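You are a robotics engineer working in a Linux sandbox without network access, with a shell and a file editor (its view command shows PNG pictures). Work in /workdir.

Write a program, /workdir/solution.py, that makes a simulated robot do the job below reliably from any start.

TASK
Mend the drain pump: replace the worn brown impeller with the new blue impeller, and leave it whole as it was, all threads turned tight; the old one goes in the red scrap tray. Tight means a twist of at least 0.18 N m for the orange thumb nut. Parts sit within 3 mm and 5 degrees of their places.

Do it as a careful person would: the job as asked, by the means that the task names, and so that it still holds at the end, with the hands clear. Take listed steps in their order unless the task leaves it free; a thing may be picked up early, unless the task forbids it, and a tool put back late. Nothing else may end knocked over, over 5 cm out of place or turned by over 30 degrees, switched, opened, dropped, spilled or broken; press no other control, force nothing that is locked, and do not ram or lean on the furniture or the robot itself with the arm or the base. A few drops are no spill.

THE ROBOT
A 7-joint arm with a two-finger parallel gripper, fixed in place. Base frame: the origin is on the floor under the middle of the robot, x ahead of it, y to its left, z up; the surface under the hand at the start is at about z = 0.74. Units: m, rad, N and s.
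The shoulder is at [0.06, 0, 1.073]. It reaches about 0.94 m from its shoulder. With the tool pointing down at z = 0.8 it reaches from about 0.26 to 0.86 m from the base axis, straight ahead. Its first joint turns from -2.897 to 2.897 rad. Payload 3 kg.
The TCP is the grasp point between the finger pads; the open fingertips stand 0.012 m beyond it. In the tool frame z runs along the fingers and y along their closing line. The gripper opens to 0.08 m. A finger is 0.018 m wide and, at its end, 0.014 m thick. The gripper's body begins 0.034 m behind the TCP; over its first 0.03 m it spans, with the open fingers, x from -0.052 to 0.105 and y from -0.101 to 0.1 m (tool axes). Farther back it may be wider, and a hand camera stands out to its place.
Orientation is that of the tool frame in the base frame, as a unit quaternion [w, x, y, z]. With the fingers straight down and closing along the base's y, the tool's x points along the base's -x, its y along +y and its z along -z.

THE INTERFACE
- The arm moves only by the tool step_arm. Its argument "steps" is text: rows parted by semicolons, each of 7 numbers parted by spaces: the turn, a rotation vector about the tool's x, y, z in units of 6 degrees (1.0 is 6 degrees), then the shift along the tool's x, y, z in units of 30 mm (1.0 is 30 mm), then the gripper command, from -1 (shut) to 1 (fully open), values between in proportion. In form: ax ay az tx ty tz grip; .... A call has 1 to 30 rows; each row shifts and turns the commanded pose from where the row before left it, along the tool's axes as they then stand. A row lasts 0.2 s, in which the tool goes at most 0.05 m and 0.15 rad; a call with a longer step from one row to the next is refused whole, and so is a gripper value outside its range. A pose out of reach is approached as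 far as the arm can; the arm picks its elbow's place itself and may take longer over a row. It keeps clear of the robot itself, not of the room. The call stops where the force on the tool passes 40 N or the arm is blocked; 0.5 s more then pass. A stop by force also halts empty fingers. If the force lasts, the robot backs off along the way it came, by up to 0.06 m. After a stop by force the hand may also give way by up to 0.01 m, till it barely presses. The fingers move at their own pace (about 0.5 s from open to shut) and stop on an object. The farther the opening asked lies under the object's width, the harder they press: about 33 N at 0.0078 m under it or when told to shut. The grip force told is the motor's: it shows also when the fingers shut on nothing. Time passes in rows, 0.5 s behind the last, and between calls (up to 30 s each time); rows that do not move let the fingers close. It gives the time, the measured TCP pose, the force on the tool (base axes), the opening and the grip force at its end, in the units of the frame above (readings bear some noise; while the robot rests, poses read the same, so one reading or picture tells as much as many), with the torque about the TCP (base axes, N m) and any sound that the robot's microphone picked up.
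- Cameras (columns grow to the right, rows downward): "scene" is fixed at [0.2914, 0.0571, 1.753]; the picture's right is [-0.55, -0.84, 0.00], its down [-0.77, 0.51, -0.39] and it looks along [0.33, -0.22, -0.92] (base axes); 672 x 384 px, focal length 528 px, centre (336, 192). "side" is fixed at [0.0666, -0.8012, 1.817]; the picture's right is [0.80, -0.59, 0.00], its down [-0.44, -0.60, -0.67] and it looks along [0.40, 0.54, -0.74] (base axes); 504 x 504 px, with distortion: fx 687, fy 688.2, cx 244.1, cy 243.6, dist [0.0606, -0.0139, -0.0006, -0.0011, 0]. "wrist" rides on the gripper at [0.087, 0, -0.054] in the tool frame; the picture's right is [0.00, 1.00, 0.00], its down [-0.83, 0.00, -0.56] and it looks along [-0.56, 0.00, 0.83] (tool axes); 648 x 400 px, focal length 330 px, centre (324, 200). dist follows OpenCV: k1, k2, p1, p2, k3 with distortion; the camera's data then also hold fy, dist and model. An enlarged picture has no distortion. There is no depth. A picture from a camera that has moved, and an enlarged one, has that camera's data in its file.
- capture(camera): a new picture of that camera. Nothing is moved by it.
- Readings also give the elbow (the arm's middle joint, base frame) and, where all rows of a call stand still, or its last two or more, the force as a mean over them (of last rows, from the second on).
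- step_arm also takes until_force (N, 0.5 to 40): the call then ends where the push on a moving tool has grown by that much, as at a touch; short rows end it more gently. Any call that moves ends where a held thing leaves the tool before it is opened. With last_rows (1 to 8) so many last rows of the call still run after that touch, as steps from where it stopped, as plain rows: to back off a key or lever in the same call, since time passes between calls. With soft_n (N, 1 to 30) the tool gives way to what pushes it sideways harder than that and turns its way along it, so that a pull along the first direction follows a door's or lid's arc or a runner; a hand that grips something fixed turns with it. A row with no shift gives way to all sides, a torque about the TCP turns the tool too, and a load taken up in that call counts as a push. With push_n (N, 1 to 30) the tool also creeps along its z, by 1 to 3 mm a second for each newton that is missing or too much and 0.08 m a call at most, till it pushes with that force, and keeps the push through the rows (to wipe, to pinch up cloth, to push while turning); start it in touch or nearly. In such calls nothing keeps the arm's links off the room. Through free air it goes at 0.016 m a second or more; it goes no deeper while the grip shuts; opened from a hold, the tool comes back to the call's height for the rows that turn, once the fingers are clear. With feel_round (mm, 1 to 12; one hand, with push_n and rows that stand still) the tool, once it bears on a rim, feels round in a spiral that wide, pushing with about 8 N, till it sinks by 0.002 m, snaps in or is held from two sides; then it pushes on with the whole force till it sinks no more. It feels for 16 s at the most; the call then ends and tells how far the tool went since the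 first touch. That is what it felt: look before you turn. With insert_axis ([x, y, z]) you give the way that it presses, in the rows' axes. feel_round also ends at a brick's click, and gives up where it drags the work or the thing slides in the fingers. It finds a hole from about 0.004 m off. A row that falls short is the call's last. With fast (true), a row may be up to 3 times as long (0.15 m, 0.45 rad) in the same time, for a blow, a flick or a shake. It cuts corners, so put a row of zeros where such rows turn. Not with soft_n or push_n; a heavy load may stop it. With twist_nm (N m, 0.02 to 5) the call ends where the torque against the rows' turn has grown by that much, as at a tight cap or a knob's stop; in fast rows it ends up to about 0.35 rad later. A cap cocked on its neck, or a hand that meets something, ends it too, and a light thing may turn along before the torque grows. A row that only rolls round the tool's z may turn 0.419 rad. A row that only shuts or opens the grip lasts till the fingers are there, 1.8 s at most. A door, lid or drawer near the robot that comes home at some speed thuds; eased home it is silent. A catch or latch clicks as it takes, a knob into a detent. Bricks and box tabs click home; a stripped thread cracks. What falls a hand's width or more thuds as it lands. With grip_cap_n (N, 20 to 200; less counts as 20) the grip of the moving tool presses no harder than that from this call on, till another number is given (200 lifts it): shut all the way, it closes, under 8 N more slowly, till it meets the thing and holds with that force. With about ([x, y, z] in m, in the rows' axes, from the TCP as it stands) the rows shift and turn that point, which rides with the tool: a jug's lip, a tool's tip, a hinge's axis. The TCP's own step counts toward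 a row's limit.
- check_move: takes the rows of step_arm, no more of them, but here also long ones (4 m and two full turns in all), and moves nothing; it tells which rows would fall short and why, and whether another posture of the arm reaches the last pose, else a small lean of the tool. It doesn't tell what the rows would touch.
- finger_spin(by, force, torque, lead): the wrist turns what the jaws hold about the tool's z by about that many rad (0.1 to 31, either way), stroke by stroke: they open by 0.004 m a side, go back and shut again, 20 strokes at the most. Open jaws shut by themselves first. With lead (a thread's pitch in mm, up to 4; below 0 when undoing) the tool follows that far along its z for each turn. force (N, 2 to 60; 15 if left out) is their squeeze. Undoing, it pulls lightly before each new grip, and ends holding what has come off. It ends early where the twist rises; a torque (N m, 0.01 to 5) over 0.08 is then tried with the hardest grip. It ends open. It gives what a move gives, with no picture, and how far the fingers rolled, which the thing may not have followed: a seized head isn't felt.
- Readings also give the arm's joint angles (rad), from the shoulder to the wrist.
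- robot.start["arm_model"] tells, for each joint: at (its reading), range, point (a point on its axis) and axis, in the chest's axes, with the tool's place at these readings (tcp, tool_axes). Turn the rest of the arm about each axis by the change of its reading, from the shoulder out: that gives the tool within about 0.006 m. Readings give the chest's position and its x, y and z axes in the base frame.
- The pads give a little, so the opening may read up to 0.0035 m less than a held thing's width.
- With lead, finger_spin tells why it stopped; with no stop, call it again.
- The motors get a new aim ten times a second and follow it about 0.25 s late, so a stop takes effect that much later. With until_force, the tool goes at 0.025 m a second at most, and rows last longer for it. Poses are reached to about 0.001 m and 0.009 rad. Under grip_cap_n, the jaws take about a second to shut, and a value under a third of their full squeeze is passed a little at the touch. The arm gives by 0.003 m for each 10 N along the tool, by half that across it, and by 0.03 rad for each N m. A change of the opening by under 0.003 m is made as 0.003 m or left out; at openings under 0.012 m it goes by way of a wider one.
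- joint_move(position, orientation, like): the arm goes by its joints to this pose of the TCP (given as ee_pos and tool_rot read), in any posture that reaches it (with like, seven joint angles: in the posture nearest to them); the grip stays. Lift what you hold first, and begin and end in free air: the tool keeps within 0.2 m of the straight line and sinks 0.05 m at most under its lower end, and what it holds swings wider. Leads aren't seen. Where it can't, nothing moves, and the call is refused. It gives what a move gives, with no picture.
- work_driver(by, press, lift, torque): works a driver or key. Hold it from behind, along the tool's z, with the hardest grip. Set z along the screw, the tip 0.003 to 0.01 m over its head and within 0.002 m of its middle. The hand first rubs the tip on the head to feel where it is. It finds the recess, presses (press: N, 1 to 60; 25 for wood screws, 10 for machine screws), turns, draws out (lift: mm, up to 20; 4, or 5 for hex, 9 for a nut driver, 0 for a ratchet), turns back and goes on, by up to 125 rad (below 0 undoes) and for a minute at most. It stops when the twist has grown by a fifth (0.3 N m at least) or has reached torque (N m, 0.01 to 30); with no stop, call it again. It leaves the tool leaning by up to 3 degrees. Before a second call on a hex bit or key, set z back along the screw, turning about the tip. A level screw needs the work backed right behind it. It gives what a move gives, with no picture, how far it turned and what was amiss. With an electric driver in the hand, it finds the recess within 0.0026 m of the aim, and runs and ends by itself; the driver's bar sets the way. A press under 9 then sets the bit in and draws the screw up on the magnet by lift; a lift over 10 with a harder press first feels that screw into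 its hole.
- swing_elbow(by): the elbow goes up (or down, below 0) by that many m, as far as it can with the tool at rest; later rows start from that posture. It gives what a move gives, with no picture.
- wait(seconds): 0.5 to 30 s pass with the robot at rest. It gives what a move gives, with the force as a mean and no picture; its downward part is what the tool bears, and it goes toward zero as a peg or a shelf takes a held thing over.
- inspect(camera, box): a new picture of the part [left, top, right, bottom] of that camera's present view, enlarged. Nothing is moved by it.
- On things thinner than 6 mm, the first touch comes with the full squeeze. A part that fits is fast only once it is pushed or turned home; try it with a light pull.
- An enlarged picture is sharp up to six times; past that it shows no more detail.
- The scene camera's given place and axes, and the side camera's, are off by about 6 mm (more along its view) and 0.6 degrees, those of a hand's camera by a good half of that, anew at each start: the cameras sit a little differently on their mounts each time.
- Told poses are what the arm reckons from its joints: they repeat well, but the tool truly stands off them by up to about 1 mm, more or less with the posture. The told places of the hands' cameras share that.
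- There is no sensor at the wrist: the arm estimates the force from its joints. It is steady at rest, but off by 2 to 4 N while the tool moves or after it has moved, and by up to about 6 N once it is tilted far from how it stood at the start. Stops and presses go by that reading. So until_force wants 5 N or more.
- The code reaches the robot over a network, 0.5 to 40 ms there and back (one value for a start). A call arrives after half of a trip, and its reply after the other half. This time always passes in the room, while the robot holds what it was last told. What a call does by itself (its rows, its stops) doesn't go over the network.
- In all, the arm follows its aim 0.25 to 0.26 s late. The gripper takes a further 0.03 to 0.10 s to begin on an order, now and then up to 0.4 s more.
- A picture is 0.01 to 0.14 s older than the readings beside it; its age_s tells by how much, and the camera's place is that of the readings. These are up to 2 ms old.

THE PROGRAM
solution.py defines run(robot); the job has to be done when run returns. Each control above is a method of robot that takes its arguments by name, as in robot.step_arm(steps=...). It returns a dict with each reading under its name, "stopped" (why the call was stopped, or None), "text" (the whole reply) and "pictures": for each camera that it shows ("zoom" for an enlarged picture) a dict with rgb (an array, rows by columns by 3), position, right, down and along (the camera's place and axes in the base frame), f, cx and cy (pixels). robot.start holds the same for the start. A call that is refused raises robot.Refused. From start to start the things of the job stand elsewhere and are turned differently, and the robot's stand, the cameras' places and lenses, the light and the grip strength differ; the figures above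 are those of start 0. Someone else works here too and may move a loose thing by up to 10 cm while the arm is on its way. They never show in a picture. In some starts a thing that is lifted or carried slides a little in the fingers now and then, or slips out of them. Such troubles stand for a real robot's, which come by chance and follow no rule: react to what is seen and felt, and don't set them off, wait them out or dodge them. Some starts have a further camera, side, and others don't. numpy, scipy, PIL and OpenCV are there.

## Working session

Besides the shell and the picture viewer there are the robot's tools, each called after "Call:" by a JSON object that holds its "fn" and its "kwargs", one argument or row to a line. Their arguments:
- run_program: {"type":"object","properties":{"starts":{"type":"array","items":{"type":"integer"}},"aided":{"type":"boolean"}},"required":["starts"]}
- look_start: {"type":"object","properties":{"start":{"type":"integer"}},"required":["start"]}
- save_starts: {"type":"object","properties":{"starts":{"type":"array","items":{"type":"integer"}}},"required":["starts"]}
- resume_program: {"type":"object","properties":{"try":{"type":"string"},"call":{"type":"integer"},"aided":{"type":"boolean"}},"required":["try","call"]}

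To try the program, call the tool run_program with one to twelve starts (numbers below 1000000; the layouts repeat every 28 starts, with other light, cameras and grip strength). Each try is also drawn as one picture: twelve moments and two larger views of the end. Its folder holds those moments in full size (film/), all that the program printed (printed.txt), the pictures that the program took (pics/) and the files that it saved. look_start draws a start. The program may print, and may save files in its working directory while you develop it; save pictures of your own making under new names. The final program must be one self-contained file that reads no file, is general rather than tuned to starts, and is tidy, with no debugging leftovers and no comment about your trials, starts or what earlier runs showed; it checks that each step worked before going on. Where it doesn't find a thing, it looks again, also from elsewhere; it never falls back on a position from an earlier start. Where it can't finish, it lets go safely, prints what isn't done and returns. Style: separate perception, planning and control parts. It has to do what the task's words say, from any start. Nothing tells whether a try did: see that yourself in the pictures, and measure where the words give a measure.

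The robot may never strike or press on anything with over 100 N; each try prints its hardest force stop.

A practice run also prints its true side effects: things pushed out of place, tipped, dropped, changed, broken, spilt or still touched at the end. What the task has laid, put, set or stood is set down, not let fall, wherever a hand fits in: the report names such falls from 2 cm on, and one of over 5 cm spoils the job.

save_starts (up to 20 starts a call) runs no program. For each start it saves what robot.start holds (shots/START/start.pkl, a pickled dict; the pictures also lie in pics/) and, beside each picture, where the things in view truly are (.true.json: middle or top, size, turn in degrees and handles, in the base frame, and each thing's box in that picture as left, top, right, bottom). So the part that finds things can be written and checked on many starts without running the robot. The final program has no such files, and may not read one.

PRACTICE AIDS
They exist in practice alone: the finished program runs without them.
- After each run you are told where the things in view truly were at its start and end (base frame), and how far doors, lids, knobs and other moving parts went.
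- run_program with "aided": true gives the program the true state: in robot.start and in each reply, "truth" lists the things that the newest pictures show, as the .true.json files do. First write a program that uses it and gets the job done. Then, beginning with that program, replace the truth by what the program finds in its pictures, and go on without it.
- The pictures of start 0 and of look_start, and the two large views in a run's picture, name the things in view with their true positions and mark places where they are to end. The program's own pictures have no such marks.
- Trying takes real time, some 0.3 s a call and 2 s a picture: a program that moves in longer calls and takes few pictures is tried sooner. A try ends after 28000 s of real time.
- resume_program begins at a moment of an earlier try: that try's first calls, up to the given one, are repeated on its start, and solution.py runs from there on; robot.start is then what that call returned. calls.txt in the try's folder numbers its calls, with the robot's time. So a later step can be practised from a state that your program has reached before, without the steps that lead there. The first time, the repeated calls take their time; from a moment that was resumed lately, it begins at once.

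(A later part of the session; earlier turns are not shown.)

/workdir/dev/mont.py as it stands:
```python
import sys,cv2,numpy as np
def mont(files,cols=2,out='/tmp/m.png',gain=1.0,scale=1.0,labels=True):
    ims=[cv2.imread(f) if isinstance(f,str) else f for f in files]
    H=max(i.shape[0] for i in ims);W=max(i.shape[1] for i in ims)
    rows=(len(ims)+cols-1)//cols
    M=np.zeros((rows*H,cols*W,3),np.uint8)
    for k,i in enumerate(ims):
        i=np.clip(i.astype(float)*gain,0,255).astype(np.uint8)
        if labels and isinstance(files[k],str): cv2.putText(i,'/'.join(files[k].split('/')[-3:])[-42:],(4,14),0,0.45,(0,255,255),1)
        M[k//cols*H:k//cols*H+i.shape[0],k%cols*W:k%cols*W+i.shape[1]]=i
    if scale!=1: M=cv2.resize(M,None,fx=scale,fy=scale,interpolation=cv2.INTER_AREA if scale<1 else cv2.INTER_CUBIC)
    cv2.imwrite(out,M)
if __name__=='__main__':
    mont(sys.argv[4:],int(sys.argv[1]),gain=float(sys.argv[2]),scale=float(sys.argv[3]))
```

```bash
cd /workdir; cat src/f_job.py; cat dev/trace.py; cat dev/vis.py
```

```text
# =============================================================================
# The job
# =============================================================================

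TIGHT = 0.26            # twist to reach; the task asks for 0.18
TIGHTENING_GRIP = 28    # at this squeeze the pads slip on a nut before its thread can come to harm


class Repair:
    """What is known of the work, and the steps that change it."""

    def __init__(self, robot):
        self.robot = robot
        self.arm = Arm(robot)
        self.eyes = Eyes(robot, self.arm)
        self.nuts = [new_item(NUT, angle) for angle in STUD_ANGLES]
        self.cover, self.ring, self.worn = new_item(COVER), new_item(RING), new_item(WORN)
        self.spare = new_item(SPARE, fitted=False)
        self.items = self.nuts + [self.cover, self.ring, self.worn, self.spare]
        self.pump = self.tray = self.bench = self.held = None

    # ---- what is where -------------------------------------------------------

    def fitted_solids(self, parts):
        return [solid for item in self.items if item.fitted and item.part in parts for solid in item.solids(item.seat)]

    def pump_model(self):
        return PUMP_BODY + self.fitted_solids((NUT, COVER, RING))

    def loose(self, but=None):
        return [item for item in self.items
                if not item.fitted and item.frame is not None and item not in (but, self.held)]

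    def load(self):
        return self.held.solids(self.arm.pose @ self.held.grip) if self.held else []

    def surroundings(self, item):
        """All known solids but those of one item."""
        solids = moved(PUMP_BODY, self.pump) + (moved(TRAY_WALLS, self.tray) if self.tray is not None else [])
        for other in self.items:
            if other.fitted and other is not item:
                solids += other.solids(self.pump @ other.seat)
        return solids + [solid for other in self.loose(but=item) for solid in other.solids()]

    # ---- moving --------------------------------------------------------------

    def move(self, target, **options):
        """Move the hand; returns whether it stopped at a touch."""
        for _ in range(4):
            stop = self.arm.move(target, **options)
            if stop == "blocked":
                raise Setback("the hand was blocked")
            if stop != "lost":
                return stop == "touch"
            if self.held:
                self.see_load(self.eyes.look())
        raise Setback("the grip does not hold")

    def settle(self, target):
        for _ in range(5):
            if self.arm.miss(target) < 0.35 * MM:
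                return
            self.move(target)

    def rise(self, height=CRUISE):
        if self.arm.pose[2, 3] < height - 0.003:
            self.move(within_reach(raised_to(self.arm.pose, height)), step=0.03)

    def travel(self, target):
        """Go up, across and down to a pose at or above the cruising height."""
        self.rise(target[2, 3])
        if self.arm.pose[2, 3] > target[2, 3] + 0.01:
            self.move(within_reach(raised_to(target, self.arm.pose[2, 3])))
        self.move(target)
        self.move(target)

    def hover(self, hand):
        self.travel(within_reach(raised_to(hand, CRUISE)))

    def lower(self, hand, force, slack=0.0):
        """Go gently down to a pose, or past it by the slack; returns how far above it the hand stopped."""
        goal = shifted(hand, -slack * UP)
        while self.move(goal, step=0.004 if force > 6 else 0.0015, until_force=force):
            height = self.arm.pose[2, 3]
            if height < hand[2, 3] + 1.5 * MM:
                break
            self.move(shifted(self.arm.pose, 0.003 * UP))
            if self.move(goal, step=0.0015, until_force=force) and self.arm.pose[2, 3] > height - MM:
                break
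        return self.arm.pose[2, 3] - hand[2, 3]

    # ---- looking -------------------------------------------------------------

    def search(self, what, near, spot):
        """Look from one lookout after another until spot(view) gives something."""
        for hand in lookouts(near):
            self.travel(hand)
            found = spot(self.eyes.look())
            if found is not None:
                return found
        raise Setback(f"the {what} was not found")

    def find_pump(self, near):
        nuts = [nut for nut in self.nuts if nut.fitted]
        self.pump = self.search("pump", near, lambda view: spot_pump(view, self.pump_model(), nuts)).frame

    def see_pump(self, view):
        """Bring the pump's pose up to date. The cover and the ring have play, so they only guide the fit."""
        blockers = self.load() + [solid for item in self.loose() for solid in item.solids()]
        fit = track(view, self.pump_model(), self.pump, 0.01, blockers)
        if fit.edges < 0.58:
            self.find_pump(origin(self.pump))
            raise Setback("the pump was not where it had been")
        blockers += moved(self.fitted_solids((COVER, RING, WORN, SPARE)), fit.frame)
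        self.pump = refine(view, PUMP_BODY + self.fitted_solids((NUT,)), fit.frame, ON_TABLE, blockers,
                           REACHES[2:]).frame

    def see_seated(self, view, item):
        """How far above its seat an item stands, or None if it is not straight over it."""
        seat = self.pump @ item.seat
        fit = on_seat(view, item.part, seat, self.surroundings(item))
        if not fit.good or flat_distance(origin(fit.frame), origin(seat)) > 2 * MM or tilt_of(fit.frame) > 0.06:
            return None
        item.frame = pose(origin(fit.frame)) @ spin(bearing(fit.frame[:3, 0]))
        return fit.frame[2, 3] - seat[2, 3]

    def see_loose(self, view, item, span):
        fit = on_support(view, item.part, item.frame, span, self.surroundings(item))
        if fit.good:
            item.frame = fit.frame
        return fit.good

    def see_load(self, view):
        """Bring the held item's place in the fingers up to date."""
        item, hand = self.held, self.arm.pose
        squash = np.diag([1, min(1, self.arm.gap / RING.width) if item.part is RING else 1, 1, 1])
        solids = moved(item.part.solids, inverse(item.grip) @ squash @ item.grip if item.part is RING else np.eye(4))
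        fit = in_fingers(view, solids, hand @ item.grip, hand)
        if not fit.good or abs(self.arm.gap - item.part.width) > 0.008:
            self.held, item.frame = None, pose(at_height(origin(hand), TABLE)) @ spin(bearing(fit.frame[:3, 0]))
            raise Setback(f"the {item.part.name} is not in the fingers")
        item.grip = inverse(hand) @ fit.frame

    def spot_item(self, view, item, near):
        """An item anywhere in a picture: patches of its colour are enlarged and tried, the nearest first."""
        part, others = item.part, self.surroundings(item)
        area = np.pi * part.radius ** 2
        twins = [self.pump @ other.seat if other.fitted else other.frame
                 for other in self.items if other.part is part and other is not item]
        points = blobs(view, part.colour, TABLE + 0.4 * part.height, 0.12 * area, 3 * area)
        for point in sorted(points, key=lambda point: flat_distance(point, near))[:6]:
            pixel = view.project(point)
            if any(flat_distance(view.ground(pixel, twin[2, 3] + 0.01), origin(twin)) < 0.012 for twin in twins):
                continue
            close = self.eyes.look(point, part.radius + 0.03)
            fit = on_support(close, part, pose(at_height(point, TABLE)), 0.015, others)
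            if fit.good and fit.edges > 0.7:
                return fit
        return None

    def find_item(self, item):
        near = origin(self.pump if item.frame is None else item.frame)
        item.frame = self.search(item.part.name, near, lambda view: self.spot_item(view, item, near)).frame

    def find_tray(self):
        if self.tray is not None:
            self.travel(facing(origin(self.tray), height=CRUISE + 0.06))
            tray = scrap_tray(self.eyes.look())
            if tray is not None:
                self.tray = tray
                return
        self.tray = self.search("scrap tray", origin(self.pump if self.tray is None else self.tray), scrap_tray)

    def survey(self):
        """Find the pump, calibrate the camera on it, and map the table."""
        scene = View(self.robot.capture(camera="scene")["pictures"]["scene"])
        hint = spot_pump(scene, self.pump_model(), self.nuts)
        self.find_pump(origin(hint.frame) if hint else scene.ground(scene.centre, TABLE))
        self.eyes.wood = wood_colour(self.eyes.look(), origin(self.pump))
        views = []
        for hand in calibration_poses(self.pump):
            self.travel(hand)
            views.append(self.eyes.look(origin(self.pump) + 0.1 * UP, 0.08))
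        correction, self.pump = calibrate(views, self.pump_model(), self.pump)
        if not all(judge(view, self.pump_model(), self.pump, []).edges > 0.7 for view in views):
            raise Setback("the views of the pump do not agree")
        self.eyes.correction = correction
        self.bench = Bench(origin(self.pump))
        middle = origin(self.pump) - 0.08 * ray(heading(origin(self.pump)))
        for turn_by in (2.9, 1.5, 0, -1.5):
            self.travel(within_reach(hand_pose(at_height(middle, LOOKOUT), heading(middle) + turn_by)))
            view = self.eyes.look()
            self.bench.add(view)
            if self.tray is None:
                self.tray = scrap_tray(view)
            if self.spare.frame is None and (fit := self.spot_item(view, self.spare, origin(self.pump))):
                self.spare.frame = fit.frame

    # ---- taking hold ---------------------------------------------------------

    def straddle(self, hand, opening):
        """Bring the open fingers down to a pose."""
        self.arm.jaws(opening)
        above = shifted(hand, 0.028 * UP)
        self.move(above, step=0.03)
        self.move(above)
        if self.lower(hand, 8) > 2 * MM:
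            raise Setback("the fingers met something on their way down")
        self.settle(hand)

    def reach_fitted(self, item, yaw):
        """Put the open fingers round a fitted item; returns how far above its seat it stands."""
        self.hover(hand_pose(origin(self.pump @ item.seat), yaw))
        view = self.eyes.look(origin(self.pump) + 0.09 * UP, 0.09)
        item.fitted = item.part is not NUT
        item.frame = self.pump @ item.seat
        try:
            self.see_pump(view)
        finally:
            item.fitted = True
        if self.see_seated(view, item) is None:
            item.fitted = False
            raise Setback(f"the {item.part.name} is not on its seat")
        self.straddle(hand_pose(origin(item.frame) + item.part.grip * UP, yaw), item.part.opening)
        view = self.eyes.look()
        fit = refine(view, item.part.solids, item.frame, freedom((0.001, 0.001, 0.0001), (0, 0, 0.05)),
                     self.surroundings(item), REACHES[1:])
        if fit.good:
            item.frame = fit.frame
            self.settle(hand_pose(origin(item.frame) + item.part.grip * UP, yaw))
        return item.frame[2, 3] - (self.pump @ item.seat)[2, 3]

    def reach_loose(self, item):
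        """Put the open fingers round a loose item, wherever it has got to."""
        part = item.part
        opening = max(part.opening, 0.04)
        for attempt in range(3):
            if attempt or item.frame is None:
                self.find_item(item)
            hand = self.bench.clearest(grips_of(item), opening, self.surroundings(item))
            if hand is None:
                continue
            self.hover(hand)
            offset = inverse(item.frame) @ hand
            if self.see_loose(self.eyes.look(origin(item.frame) + 0.01 * UP, part.radius + 0.03), item, 0.015):
                break
        else:
            raise Setback(f"there is no way to take the {part.name}")

        def on_item():
            yaw = yaw_of(item.frame @ offset if part is COVER else hand)
            return hand_pose(apply(item.frame, part.grip * UP), yaw, lean_of(hand))

        self.straddle(on_item(), opening)
        if not self.see_loose(self.eyes.look(), item, 0.005):
            raise Setback(f"the {part.name} is not between the fingers")
        self.settle(on_item())

    def take(self, item):
        """Close the fingers on an item."""
        self.arm.jaws(item.part.squeeze, grip_cap_n=200)
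        if abs(self.arm.gap - item.part.width) > 0.006:
            raise Setback(f"the fingers did not close on the {item.part.name}")
        item.grip = inverse(self.arm.pose) @ item.frame
        self.held, item.fitted = item, False

    def draw_off(self, item):
        """Lift the held item gently off the pump; returns False if it holds on."""
        start = self.arm.pose
        if self.move(shifted(start, 0.008 * UP), step=0.002, until_force=7):
            self.move(start)
            self.arm.jaws(item.part.opening)
            self.held, item.fitted = None, True
            return False
        self.move(shifted(start, 0.028 * UP), step=0.01)
        return True

    def unscrew(self, nut):
        stud = origin(self.pump @ nut.seat)
        height = self.reach_fitted(nut, heading(stud) + MIDDLE_YAW - STROKE / 2)
        lead = THREAD_PITCH * STROKE / (2 * np.pi)
        rise = 0.0
        for _ in range(max(2, int(np.ceil((THREAD_LENGTH + MM - height) / lead)))):
            self.arm.regrip(STROKE / 2, rise, grip_cap_n=200)
            if self.arm.send(self.arm.roll_rows(-STROKE)):
                raise Setback("the nut does not turn")
            rise = np.clip(THREAD_LENGTH - height, 0, lead)
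            height += rise
        nut.frame = pose(at_height(origin(self.arm.pose), stud[2] + THREAD_LENGTH))

    def hold(self, item):
        """Have the item in the fingers, above the pump's height, and know how it sits there."""
        if self.held is not item:
            if not item.fitted:
                self.reach_loose(item)
                self.take(item)
                self.move(shifted(self.arm.pose, 0.015 * UP), step=0.008)
            else:
                if item.part is NUT:
                    self.unscrew(item)
                else:
                    self.reach_fitted(item, yaw_between_studs(self.pump))
                self.take(item)
                if not self.draw_off(item):
                    raise Setback(f"the {item.part.name} does not come off")
        self.rise()
        self.see_load(self.eyes.look())

    # ---- putting down --------------------------------------------------------

    def release(self):
        item, self.held = self.held, None
        self.arm.jaws(item.part.opening)
        self.move(shifted(self.arm.pose, 0.03 * UP), step=0.015)

    def set_down(self, place, ground):
        """Stand the held item on a place that shows the colour of the ground."""
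        item = self.held
        part = item.part
        hand = self.bench.clearest(settings_of(item, place), part.opening, self.surroundings(item))
< truncated lines 321-324 >
...p
        self.hover(hand)
        view = self.eyes.look()
        self.see_load(view)
        if ground_share(view, place, part.radius + 0.006, ground, self.load() + self.surroundings(item)) < 0.8:
            self.bench.strike_out(place, part.radius)
            raise Setback(f"the place for the {part.name} is taken")
        hand = shifted(hand, origin(goal) - origin(hand @ item.grip))
        self.move(shifted(hand, 0.018 * UP), step=0.03)
        if self.lower(hand, 5, slack=0.003) > 0.012:
            self.bench.strike_out(place, part.radius)
            raise Setback(f"the {part.name} met something on its way down")
        goal = self.arm.pose @ item.grip
        item.frame = pose(at_height(origin(goal), place[2])) @ spin(bearing(goal[:3, 0]))
        self.release()
        self.rise(self.arm.pose[2, 3] + 0.05)
        if not self.see_loose(self.eyes.look(origin(item.frame) + 0.01 * UP, part.radius + 0.03), item, 0.012):
            raise Setback(f"the {part.name} does not stand where it was put")

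    def park(self, item):
        self.hold(item)
        place = self.bench.parking(item.part, self.pump, self.loose())
        if place is None:
            raise Setback(f"there is no free place for the {item.part.name}")
        self.set_down(place, "wood")

    def scrap(self, item):
        self.hold(item)
        self.find_tray()
        self.set_down(place_in_tray(self.tray, item.part), "red")
        if not self.in_tray(item):
            raise Setback(f"the {item.part.name} is not in the scrap tray")

    def in_tray(self, item):
        return bool(np.all(np.abs(origin(inverse(self.tray) @ item.frame)[:2]) < TRAY_INSIDE / 2 - 0.012))

    # ---- fitting -------------------------------------------------------------

    def sits_well(self, item):
        """Whether the held item is straight and deep enough in the fingers to be fitted."""
        point, axis = apply(item.grip, item.part.grip * UP), item.grip[:3, 2]
        return np.hypot(*axis[:2]) < 0.05 and abs(point[0]) < 0.003 and -0.003 < point[2] < 0.005

    def hand_over_seat(self, item, yaw, height):
        """The pose at which the held item is over its seat, with its foot at a height above the table."""
        seat = self.pump @ item.seat
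        hand = hand_pose(origin(seat), yaw)
        if item.part is COVER:
            hand = turned(hand, wrap(bearing(seat[:3, 0]) - bearing((hand @ item.grip)[:3, 0]), 2 * np.pi / 3) * UP,
                          origin(seat))
        return shifted(hand, at_height(origin(seat), TABLE + height) - origin(hand @ item.grip))

    def insert(self, item):
        """Put an item on its seat; a nut as far as it goes without turning."""
        part = item.part
        self.hold(item)
        stud = origin(self.pump @ item.seat)
        yaw = yaw_facing_in(self.pump, stud) if part is NUT else yaw_between_studs(self.pump)
        self.hover(hand_pose(stud, yaw))
        for height in (part.entry + 0.012, part.entry + 0.003, part.entry + 0.003):
            view = self.eyes.look()
            self.see_load(view)
            if not self.sits_well(item):
                self.park(item)
                raise Setback(f"the {part.name} had slid in the fingers")
            self.see_pump(view)
            hand = self.hand_over_seat(item, yaw, height)
            self.move(hand, step=0.015) if self.arm.miss(hand) > 0.005 else None
            self.settle(hand)
        rest = part.seat + (THREAD_LENGTH if part is NUT else 0)
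        if self.lower(self.hand_over_seat(item, yaw, rest), 5, slack=0.002) > 1.5 * MM:
            self.move(hand, step=0.01)
            raise Setback(f"the {part.name} did not go down on its seat")
        item.frame = self.arm.pose @ item.grip
        if part is NUT:
            self.arm.jaws(part.opening)
            self.held, item.fitted = None, True
            return
        self.release()
        self.rise()
        view = self.eyes.look(origin(self.pump) + 0.09 * UP, 0.07)
        self.see_pump(view)
        height = self.see_seated(view, item)
        item.fitted = height is not None
        if height is None or height > 1.8 * MM:
            raise Setback(f"the {part.name} does not sit right")

    def screw_down(self, nut):
        """Run a nut down its stud until it holds the twist."""
        stud = origin(self.pump @ nut.seat)
        height = self.see_seated(self.eyes.look(), nut) if self.arm.pose[2, 3] < CRUISE - 0.02 else None
        if height is None:
            height = self.reach_fitted(nut, yaw_facing_in(self.pump, stud))
        self.settle(hand_pose(origin(nut.frame) + NUT.grip * UP, yaw_of(self.arm.pose)))
        lead = THREAD_PITCH * STROKE / (2 * np.pi)
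        for _ in range(18):
            press = np.clip(height, 0, lead)
            height -= press
            self.arm.regrip(-STROKE / 2, press=press, grip_cap_n=TIGHTENING_GRIP)
            stop = self.arm.send(self.arm.roll_rows(STROKE, ROLL_STEP if height > 0 else 0.2), twist_nm=TIGHT + 0.04)
            if stop == "twist":
                loaded = self.arm.twist
                self.arm.jaws(NUT.opening)
                if loaded - self.arm.twist > TIGHT:
                    return
            elif stop:
                raise Setback("the hand was stopped while it turned the nut")
        raise Setback("the nut does not get tight")

    def fasten(self, nut):
        if not nut.fitted:
            self.insert(nut)
        self.screw_down(nut)
        self.rise()
        view = self.eyes.look(origin(self.pump) + 0.09 * UP, 0.09)
        self.see_pump(view)
        height = self.see_seated(view, nut)
        if height is None or height > 1.5 * MM:
            self.park(nut)
            raise Setback("the nut was tight before it was down")

    # ---- the whole -----------------------------------------------------------

    def steps(self):
        yield "find the pump", self.survey, ()
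        for number, nut in enumerate(self.nuts, 1):
            yield f"take off nut {number}", self.park, (nut,)
        yield "take off the cover", self.park, (self.cover,)
        yield "take out the seal ring", self.park, (self.ring,)
        yield "put the worn impeller in the scrap tray", self.scrap, (self.worn,)
        yield "fit the new impeller", self.insert, (self.spare,)
        yield "fit the seal ring", self.insert, (self.ring,)
        yield "fit the cover", self.insert, (self.cover,)
        for number, nut in enumerate(self.nuts, 1):
            yield f"tighten nut {number}", self.fasten, (nut,)

    def back_off(self):
        if not self.held and self.arm.asked < self.arm.gap + 0.004:
            self.arm.jaws(self.arm.gap + 0.008)
        self.rise()

    def persist(self, step, arguments, tries=6):
        """Do a step, beginning it again after a setback; returns the last setback if it never worked."""
        trouble = None
        for _ in range(tries):
            try:
                if trouble:
                    self.back_off()
                step(*arguments)
                return None
            except Setback as setback:
                trouble = setback
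        return trouble

    def withdraw(self):
        """Set down what is still held and lift the hand clear."""
        if self.held:
            self.persist(self.park, (self.held,), tries=2)
        self.persist(self.back_off, (), tries=2)
        self.persist(self.rise, (CRUISE + 0.05,), tries=2)


def run(robot):
    repair = Repair(robot)
    steps = list(repair.steps())
    for index, (name, step, arguments) in enumerate(steps):
        trouble = repair.persist(step, arguments)
        if trouble:
            repair.withdraw()
            print(f"Stopped: {trouble}. Not done: " + "; ".join(name for name, _, _ in steps[index:]) + ".")
            return
    repair.withdraw()
    print("The impeller is replaced, the nuts are tight and the worn impeller is in the scrap tray.")


# ---- development tracing (not part of the final program) ----
import pickle as _pk, time as _tm, traceback as _tb
_log = open('log.txt', 'w'); _S = dict(n=0, t=0.0, truth=[], views=[], depth=0, call=0)
def _p(*a):
    _log.write('%6.1f c%d ' % (_S['t'], _S['call']) + ' '.join(str(x) for x in a) + '\n'); _log.flush()
def _f(F):
    return '[%.1f %.1f %.1f y%.1f t%.1f]' % (*(origin(F) * 1000), np.degrees(bearing(F[:3, 0])), np.degrees(tilt_of(F)))
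class _Robot:
    def __init__(s, r): s.r = r; s.start = r.start; s.Refused = r.Refused
    def __getattr__(s, name):
        def call(**k):
            out = getattr(s.r, name)(**k); _S['call'] += 1; _S['t'] = out.get('t', _S['t'])
            if name == 'step_arm':
                snd = [l for l in out['text'].split('\n') if 'sound' in l.lower() or 'thud' in l or 'crack' in l]
                _p('    arm', k['steps'].count(';') + 1, {a: b for a, b in k.items() if a != 'steps'} or '', out['ee_pos'], 'F', out['ft_force'], 'Mz', out['moment'][2], 'gap', out['finger_gap'], out['grip_force'], 'q7', out['joint angles'][6], 'STOP ' + out['stopped'][:70] if out['stopped'] else '', *snd)
            if out.get('truth'): _S['truth'] = out['truth']
            return out
        return call
_look = Eyes.look
def _look2(self, *a):
    v = _look(self, *a); v.n = _S['call']
    _S['views'].append(dict(n=v.n, told=v.told, frame=v.frame, f=v.focal, centre=v.centre, wood=v.wood, hand=self.arm.pose, gap=self.arm.gap, truth=_S['truth'], fits=[], pump=_S['job'].pump, items=[(i.part.name, i.seat, i.fitted, i.frame, i.grip if i is _S['job'].held else None) for i in _S['job'].items]))
    cv2.imwrite('v%d.jpg' % v.n, v.rgb[:, :, ::-1].astype(np.uint8), [cv2.IMWRITE_JPEG_QUALITY, 97, cv2.IMWRITE_JPEG_SAMPLING_FACTOR, cv2.IMWRITE_JPEG_SAMPLING_FACTOR_444])
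    _p('   look', v.n, 'f%.0f' % v.focal); return v
Eyes.look = _look2
def _wrapfit(name):
    g = globals()[name]
    def h(view, model, *a, **k):
        t = _tm.process_time(); r = g(view, model, *a, **k)
        what = model.name if isinstance(model, Part) else len(model)
        _p('   ', name, what, 'none' if r is None else '%s e%.2f c%.2f' % (_f(r.frame), r.edges, r.colour), '%.1fs' % (_tm.process_time() - t))
        if r is not None and _S['views']: _S['views'][-1]['fits'].append((name, what, r.frame))
        return r
    globals()[name] = h
for _n in ('spot_pump', 'track', 'on_support', 'on_seat', 'in_fingers'): _wrapfit(_n)
def _truth(item):
    key = {'thumb nut': 'nut', 'cover': 'cover', 'seal ring': 'seal', 'worn impeller': 'brown', 'new impeller': 'blue imp', 'pump': 'pump body'}[item]
    return [(t['centre'], t['yaw'], t['tilt']) for t in _S['truth'] if key in t['name'] and 'centre' in t]
def _wrapjob(name):
    g = getattr(Repair, name)
    def h(self, *a, **k):
        _S['job'] = self; item = next((x for x in a if isinstance(x, Item)), self.held)
        if name not in ('see_pump', 'see_load', 'see_seated'): _p('>', name, item.part.name if item else '')
        try: r = g(self, *a, **k)
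        except Setback as e:
            if not hasattr(e, 'said'): e.said = 1; _p('!! SETBACK in', name, e, _truth(item.part.name) if item else '')
            raise
        if name == 'see_load':
            G = item.grip; _p('   LOAD', item.part.name, np.round(apply(G, item.part.grip * UP) * 1000, 2), 'tilt', np.round(np.degrees(G[:2, 2]), 1), _truth(item.part.name) if item.part is not NUT else '')
        if name == 'see_pump': _p('   PUMP', _f(self.pump), _truth('pump'))
        if name == 'see_seated': _p('   SEAT', item.part.name, r if r is None else round(r * 1000, 2))
        if name == 'survey':
            C = self.eyes.correction; _p('CAL', np.round(origin(C) * 1000, 2), np.round(np.degrees(rotvec_of(C[:3, :3])), 2), 'wood', np.round(self.eyes.wood, 2), 'pump', _f(self.pump), 'tray', None if self.tray is None else _f(self.tray), 'spare', None if self.spare.frame is None else _f(self.spare.frame))
            cv2.imwrite('bench.png', self.bench.bare.reshape(self.bench.shape)[::-1, ::-1].astype(np.uint8) * 255)
        return r
    setattr(Repair, name, h)
for _n in 'survey find_pump find_item find_tray reach_fitted reach_loose take draw_off unscrew set_down park scrap insert screw_down fasten see_pump see_load see_seated back_off withdraw'.split(): _wrapjob(_n)
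_run = run
def run(robot):
    try: _run(_Robot(robot))
    except Exception:
        _p('!! CRASH', _tb.format_exc()); raise
    finally:
        _pk.dump(_S['views'], open('views.pkl', 'wb')); _p('END cpu %.0f' % _tm.process_time())
import pickle,json,glob,sys,time
sys.path.insert(0,'/workdir/dev')
for _f in sorted(glob.glob('/workdir/src/[a-f]_*.py')): exec(compile(open(_f).read(),_f,'exec'))
from mont import mont
np.set_printoptions(precision=2,suppress=True,linewidth=200)
def load(f,C=np.eye(4),wood=USUAL_WOOD):
    p=pickle.load(open('/workdir/runs/'+f+'.pkl','rb')); v=View(p,C,wood); v.pic=p
    if 'rot' in p:
        q=p['rot']; v.hand=pose(p['ee'],Rotation.from_quat([*q[1:],q[0]]).as_matrix()); v.fingers=moved(finger_solids(p['gap']),v.hand)
    return v
def tru(v,name): return sorted([t for t in v.pic['truth'] if name in t['name'] and 'centre' in t],key=lambda t:np.linalg.norm(np.array(t['centre'])-v.pic['ee']))
def draw(view,solids,blockers=(),k=1,gain=1.4,im=None,col=(0,255,0)):
    if im is None: im=cv2.resize(np.clip(view.rgb[:,:,::-1]*gain,0,255).astype(np.uint8),None,fx=k,fy=k,interpolation=cv2.INTER_CUBIC)
    if solids:
        P,_=outline(view,solids,list(blockers),0.002)
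        for u in (view.project(P)+0.5)*k-0.5: cv2.circle(im,(int(u[0]*16),int(u[1]*16)),12,col,-1,cv2.LINE_AA,4)
    return im
def items0(): return [new_item(RING),new_item(COVER)]+[new_item(NUT,a) for a in STUD_ANGLES]
def model_of(items): return PUMP_BODY+[s for i in items for s in i.solids(i.seat)]

_VC={}
def views_of(run):
    if run not in _VC: _VC[run]={d['n']:d for d in pickle.load(open('/workdir/runs/%s/views.pkl'%run,'rb'))}
    return _VC[run]
def V(run,n):
    d=views_of(run)[n]; rgb=cv2.imread('/workdir/runs/%s/v%d.jpg'%(run,n))[:,:,::-1]
    T=d['told']; pic=dict(right=T[:3,0],down=T[:3,1],along=T[:3,2],position=T[:3,3],f=d['f'],cx=d['centre'][0]+.5,cy=d['centre'][1]+.5,rgb=rgb)
    v=View(pic,inverse(T)@d['frame'],d['wood']); v.d=d; v.hand=d['hand']; v.gap=d['gap']; v.fingers=moved(finger_solids(d['gap']),d['hand']); v.n=n
    return v
def crop(v,point,half,k,layers=(),gain=1.5):
    im=draw(v,None,k=k,gain=gain)
    for solids,col in layers: draw(v,solids,k=k,im=im,col=col)
    u=(v.project(point)+0.5)*k
    return cv2.getRectSubPix(im,(int(2*half*k),int(2*half*k)),(float(u[0]),float(u[1])))
def sheet(ims,cols,path='/tmp/m.png'):
    h=max(i.shape[0] for i in ims); w=max(i.shape[1] for i in ims); rows=(len(ims)+cols-1)//cols
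    out=np.zeros((h*rows,w*cols,3),np.uint8)
    for j,i in enumerate(ims): out[j//cols*h:j//cols*h+i.shape[0],j%cols*w:j%cols*w+i.shape[1]]=i
    cv2.imwrite(path,out)
def label(im,t): cv2.putText(im,str(t),(4,16),0,0.5,(0,255,255),1,cv2.LINE_AA); return im
```

```bash
cd /workdir; sed -n 312,330p src/f_job.py; ls runs; ls runs/009_start0 | head -30; cat runs/009_start0/log.txt | cut -c1-220 | tail -120
```

```text
        item, self.held = self.held, None
        self.arm.jaws(item.part.opening)
        self.move(shifted(self.arm.pose, 0.03 * UP), step=0.015)

    def set_down(self, place, ground):
        """Stand the held item on a place that shows the colour of the ground."""
        item = self.held
        part = item.part
        hand = self.bench.clearest(settings_of(item, place), part.opening, self.surroundings(item))
        if hand is None:
            self.bench.strike_out(place, 0.01)
            raise Setback(f"there is no room to set the {part.name} down")
        goal = hand @ item.grip
        self.hover(hand)
        view = self.eyes.look()
        self.see_load(view)
        if ground_share(view, place, part.radius + 0.006, ground, self.load() + self.surroundings(item)) < 0.8:
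            self.bench.strike_out(place, part.radius)
            raise Setback(f"the place for the {part.name} is taken")
003_start0
004_start0
005_start0
006_start0
006_start14
007_start0
008_start0
009_start0
010_start0
011_start1
011_start10
011_start11
011_start12
011_start2
011_start3
011_start4
011_start5
011_start6
011_start7
011_start8
011_start9
012_start0
012_start1
012_start14
012_start18
012_start19
012_start2
012_start23
012_start25
012_start3
012_start5
012_start8
012_start9
013_start0
013_start2
calls.txt
film
film.png
log.txt
pics
printed.txt
solution.py
stroke t 430.2 p [0.6129, -0.1323, 0.853] err None F [-1.2, 0.8, -0.3] M [-0.09, -0.12, -0.2] gap 0.0335 0.0 q7 -2.723 stop None
NUT [0.613, -0.133, 0.843] 42.0 0 body [0.569, -0.105, 0.79] -122.0
stroke t 435.9 p [0.6129, -0.1323, 0.8521] err None F [-1.3, 0.5, -0.6] M [-0.09, -0.11, -0.02] gap 0.0335 0.0 q7 -2.731 stop None
NUT [0.613, -0.133, 0.842] 174.0 0 body [0.569, -0.105, 0.79] -122.0
stroke t 441.6 p [0.613, -0.1322, 0.8517] err None F [-1.2, 2.3, -1.0] M [-0.27, -0.22, 0.17] gap 0.0335 0.1 q7 -2.731 stop None
NUT [0.613, -0.133, 0.841] -52.0 0 body [0.569, -0.105, 0.79] -122.0
jaws t 442.5 p [0.6128, -0.1325, 0.8517] err None F [-2.0, 1.5, -0.6] M [-0.26, -0.19, 0.15] gap 0.0239 32.5 q7 -2.73 stop None
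inc t 443.2 p [0.6129, -0.1325, 0.8517] err None F [-0.8, 2.5, 0.0] M [-0.3, -0.05, -0.13] gap 0.0239 33.5 q7 -2.454 stop None
inc t 443.9 p [0.613, -0.1325, 0.8517] err None F [-1.8, 1.0, -0.9] M [-0.17, -0.23, 0.02] gap 0.0239 33.2 q7 -2.182 stop None
inc t 444.6 p [0.6131, -0.1326, 0.8517] err None F [-0.6, 1.0, -0.3] M [-0.21, -0.09, -0.12] gap 0.0239 32.9 q7 -1.909 stop None
inc t 445.4 p [0.6132, -0.1327, 0.8516] err None F [-0.8, 1.8, -1.4] M [-0.2, -0.08, -0.11] gap 0.0239 32.8 q7 -1.632 stop None
inc t 446.1 p [0.6131, -0.1328, 0.8516] err None F [-1.0, 2.0, -1.5] M [-0.12, 0.02, 0.09] gap 0.0238 33.1 q7 -1.344 stop None
NUT [0.613, -0.133, 0.841] -135.0 0 body [0.569, -0.105, 0.79] -122.0
inc t 446.9 p [0.6133, -0.133, 0.8517] err None F [-0.3, -0.6, -1.1] M [-0.01, -0.03, -0.02] gap 0.0236 32.8 q7 -1.059 stop None
inc t 447.7 p [0.6133, -0.133, 0.8517] err None F [-1.4, 0.0, -1.0] M [0.24, 0.09, 0.01] gap 0.0236 32.9 q7 -0.775 stop None
inc t 448.4 p [0.6133, -0.1331, 0.8516] err None F [-1.7, 1.0, 0.1] M [-0.14, -0.03, 0.02] gap 0.0236 32.8 q7 -0.485 stop None
inc t 449.2 p [0.6132, -0.1331, 0.8516] err None F [-1.1, 0.2, -1.1] M [0.11, 0.12, -0.04] gap 0.0236 32.8 q7 -0.195 stop None
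inc t 449.9 p [0.6132, -0.1332, 0.8516] err None F [-1.0, -0.8, -0.5] M [0.25, -0.19, -0.12] gap 0.0236 32.7 q7 0.098 stop None
NUT [0.613, -0.133, 0.841] 141.0 0 body [0.569, -0.105, 0.79] -122.0
jaws t 450.8 p [0.6132, -0.1332, 0.8516] err None F [-1.0, 0.0, -0.5] M [0.08, -0.08, -0.08] gap 0.0335 0.2 q7 0.096 stop None
jaws t 454.2 p [0.6131, -0.133, 0.8515] err None F [0.4, 0.1, 0.3] M [0.04, -0.09, 0.0] gap 0.0239 33.3 q7 -2.744 stop None
inc t 454.9 p [0.6131, -0.133, 0.8515] err None F [-0.9, 1.0, 0.7] M [-0.2, -0.09, 0.01] gap 0.0238 32.5 q7 -2.468 stop None
inc t 455.6 p [0.6131, -0.1331, 0.8515] err None F [-0.9, -0.2, -0.7] M [0.02, -0.06, -0.14] gap 0.0238 33.3 q7 -2.194 stop None
inc t 456.3 p [0.6131, -0.1331, 0.8515] err None F [-1.2, -0.3, 0.5] M [-0.22, 0.06, -0.04] gap 0.0238 32.7 q7 -1.92 stop None
inc t 457.0 p [0.613, -0.1331, 0.8515] err None F [-1.8, 1.1, 0.0] M [0.16, -0.04, -0.09] gap 0.0238 32.5 q7 -1.627 stop None
inc t 457.7 p [0.613, -0.1331, 0.8515] err None F [-1.8, 0.8, -0.6] M [-0.07, -0.18, -0.13] gap 0.0238 32.9 q7 -1.342 stop None
NUT [0.613, -0.133, 0.841] 52.0 0 body [0.569, -0.105, 0.79] -122.0
inc t 458.4 p [0.613, -0.1331, 0.8515] err None F [-0.4, 1.1, -0.1] M [-0.07, -0.26, -0.23] gap 0.0238 33.2 q7 -1.059 stop None
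inc t 459.1 p [0.613, -0.1331, 0.8514] err None F [-0.6, 3.1, -0.5] M [-0.2, -0.01, -0.13] gap 0.0238 32.8 q7 -0.773 stop None
inc t 459.8 p [0.6129, -0.133, 0.8514] err None F [-0.9, -0.5, -1.5] M [0.06, 0.03, -0.04] gap 0.0236 33.0 q7 -0.489 stop None
inc t 460.5 p [0.6129, -0.133, 0.8514] err None F [-1.3, 0.3, -1.2] M [0.1, -0.14, 0.01] gap 0.0236 32.8 q7 -0.199 stop None
inc t 461.2 p [0.613, -0.133, 0.8513] err None F [-1.8, 1.9, -0.6] M [-0.18, 0.06, 0.07] gap 0.0236 33.4 q7 0.093 stop None
NUT [0.613, -0.133, 0.84] -35.0 0 body [0.569, -0.105, 0.79] -122.0
jaws t 462.1 p [0.613, -0.1331, 0.8513] err None F [-1.2, 1.1, -0.7] M [-0.16, 0.09, 0.05] gap 0.0335 0.1 q7 0.093 stop None
jaws t 465.3 p [0.613, -0.1324, 0.8508] err None F [-0.8, 2.1, -0.3] M [-0.3, -0.17, -0.14] gap 0.0245 32.7 q7 -2.744 stop None
inc t 466.0 p [0.6132, -0.1324, 0.8508] err None F [-1.9, 2.8, -0.5] M [0.04, 0.03, -0.17] gap 0.0245 33.1 q7 -2.475 stop None
inc t 466.7 p [0.6133, -0.1324, 0.8508] err None F [-1.0, 0.5, -0.4] M [-0.12, -0.1, 0.04] gap 0.0245 32.7 q7 -2.194 stop None
inc t 467.4 p [0.6135, -0.1325, 0.8508] err None F [0.4, -0.8, -1.0] M [-0.07, 0.0, 0.08] gap 0.0245 33.2 q7 -1.918 stop None
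inc t 468.1 p [0.6135, -0.1326, 0.8508] err None F [-1.1, 1.1, 0.2] M [-0.18, -0.01, -0.21] gap 0.0245 33.2 q7 -1.637 stop None
inc t 468.8 p [0.6135, -0.1327, 0.8507] err None F [2.3, 0.1, -0.4] M [-0.14, -0.07, -0.01] gap 0.0245 32.7 q7 -1.351 stop None
NUT [0.613, -0.133, 0.84] -121.0 0 body [0.569, -0.105, 0.79] -122.0
inc t 469.5 p [0.6136, -0.1329, 0.8507] err None F [1.2, 1.2, -1.2] M [-0.4, -0.33, -0.08] gap 0.0245 33.6 q7 -1.061 stop None
inc t 470.4 p [0.6136, -0.1331, 0.8507] err None F [3.5, -1.0, -0.4] M [-0.17, 0.05, -0.07] gap 0.0245 32.9 q7 -0.773 stop None
inc t 471.2 p [0.6135, -0.1331, 0.8506] err None F [2.5, -1.6, 0.1] M [-0.23, -0.19, -0.17] gap 0.0245 32.3 q7 -0.485 stop None
inc t 471.9 p [0.6134, -0.1332, 0.8506] err None F [2.6, -1.8, -1.2] M [-0.08, 0.13, -0.14] gap 0.0245 33.3 q7 -0.192 stop None
inc t 472.6 p [0.6133, -0.1333, 0.8506] err None F [3.5, -1.8, -0.6] M [-0.29, 0.05, -0.05] gap 0.0245 32.5 q7 0.096 stop None
NUT [0.613, -0.133, 0.84] 152.0 0 body [0.569, -0.105, 0.79] -122.0
jaws t 474.3 p [0.6133, -0.1333, 0.8506] err None F [-1.3, 0.9, -0.7] M [-0.26, -0.01, -0.06] gap 0.0335 0.1 q7 0.099 stop None
jaws t 477.5 p [0.6132, -0.1328, 0.8509] err None F [-0.3, -0.3, -1.5] M [-0.02, 0.19, -0.1] gap 0.025 33.0 q7 -2.735 stop None
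inc t 478.2 p [0.6132, -0.1328, 0.8508] err None F [-1.0, 0.8, -1.3] M [-0.07, 0.08, -0.04] gap 0.025 32.7 q7 -2.466 stop None
inc t 478.9 p [0.6132, -0.1329, 0.8508] err None F [-2.1, 0.3, -1.5] M [-0.26, -0.19, -0.13] gap 0.025 33.2 q7 -2.192 stop None
inc t 479.6 p [0.6132, -0.1328, 0.8508] err None F [-1.2, -0.4, -0.6] M [0.04, 0.07, -0.05] gap 0.025 32.6 q7 -1.911 stop None
inc t 480.3 p [0.6132, -0.1328, 0.8508] err None F [-0.7, 0.4, -0.1] M [-0.04, -0.06, -0.02] gap 0.025 32.4 q7 -1.632 stop None
inc t 481.1 p [0.6132, -0.1328, 0.8508] err None F [-1.4, -0.8, -1.3] M [0.09, -0.19, -0.22] gap 0.025 33.1 q7 -1.346 stop None
NUT [0.613, -0.133, 0.84] 66.0 0 body [0.569, -0.105, 0.79] -122.0
inc t 481.8 p [0.6132, -0.1328, 0.8507] err None F [-0.5, 0.8, -0.9] M [-0.02, -0.09, -0.09] gap 0.025 32.8 q7 -1.059 stop None
inc t 482.5 p [0.6132, -0.1329, 0.8507] err None F [-1.5, 0.7, -0.2] M [-0.03, 0.03, -0.15] gap 0.025 32.8 q7 -0.777 stop None
inc t 483.2 p [0.6132, -0.1329, 0.8507] err None F [-0.6, 0.5, -0.4] M [-0.17, -0.01, -0.23] gap 0.025 32.9 q7 -0.489 stop None
inc t 483.9 p [0.6132, -0.1329, 0.8506] err None F [-1.2, 0.7, -0.8] M [-0.07, 0.01, -0.2] gap 0.025 32.6 q7 -0.195 stop None
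inc t 484.6 p [0.6132, -0.1329, 0.8506] err None F [-2.0, 1.0, -0.4] M [-0.03, -0.04, 0.11] gap 0.025 33.6 q7 0.091 stop None
NUT [0.613, -0.133, 0.839] -19.0 0 body [0.569, -0.105, 0.79] -122.0
jaws t 485.8 p [0.6132, -0.1329, 0.8506] err None F [-1.7, 0.7, -0.8] M [-0.04, -0.01, 0.03] gap 0.0329 0.1 q7 0.093 stop None
```

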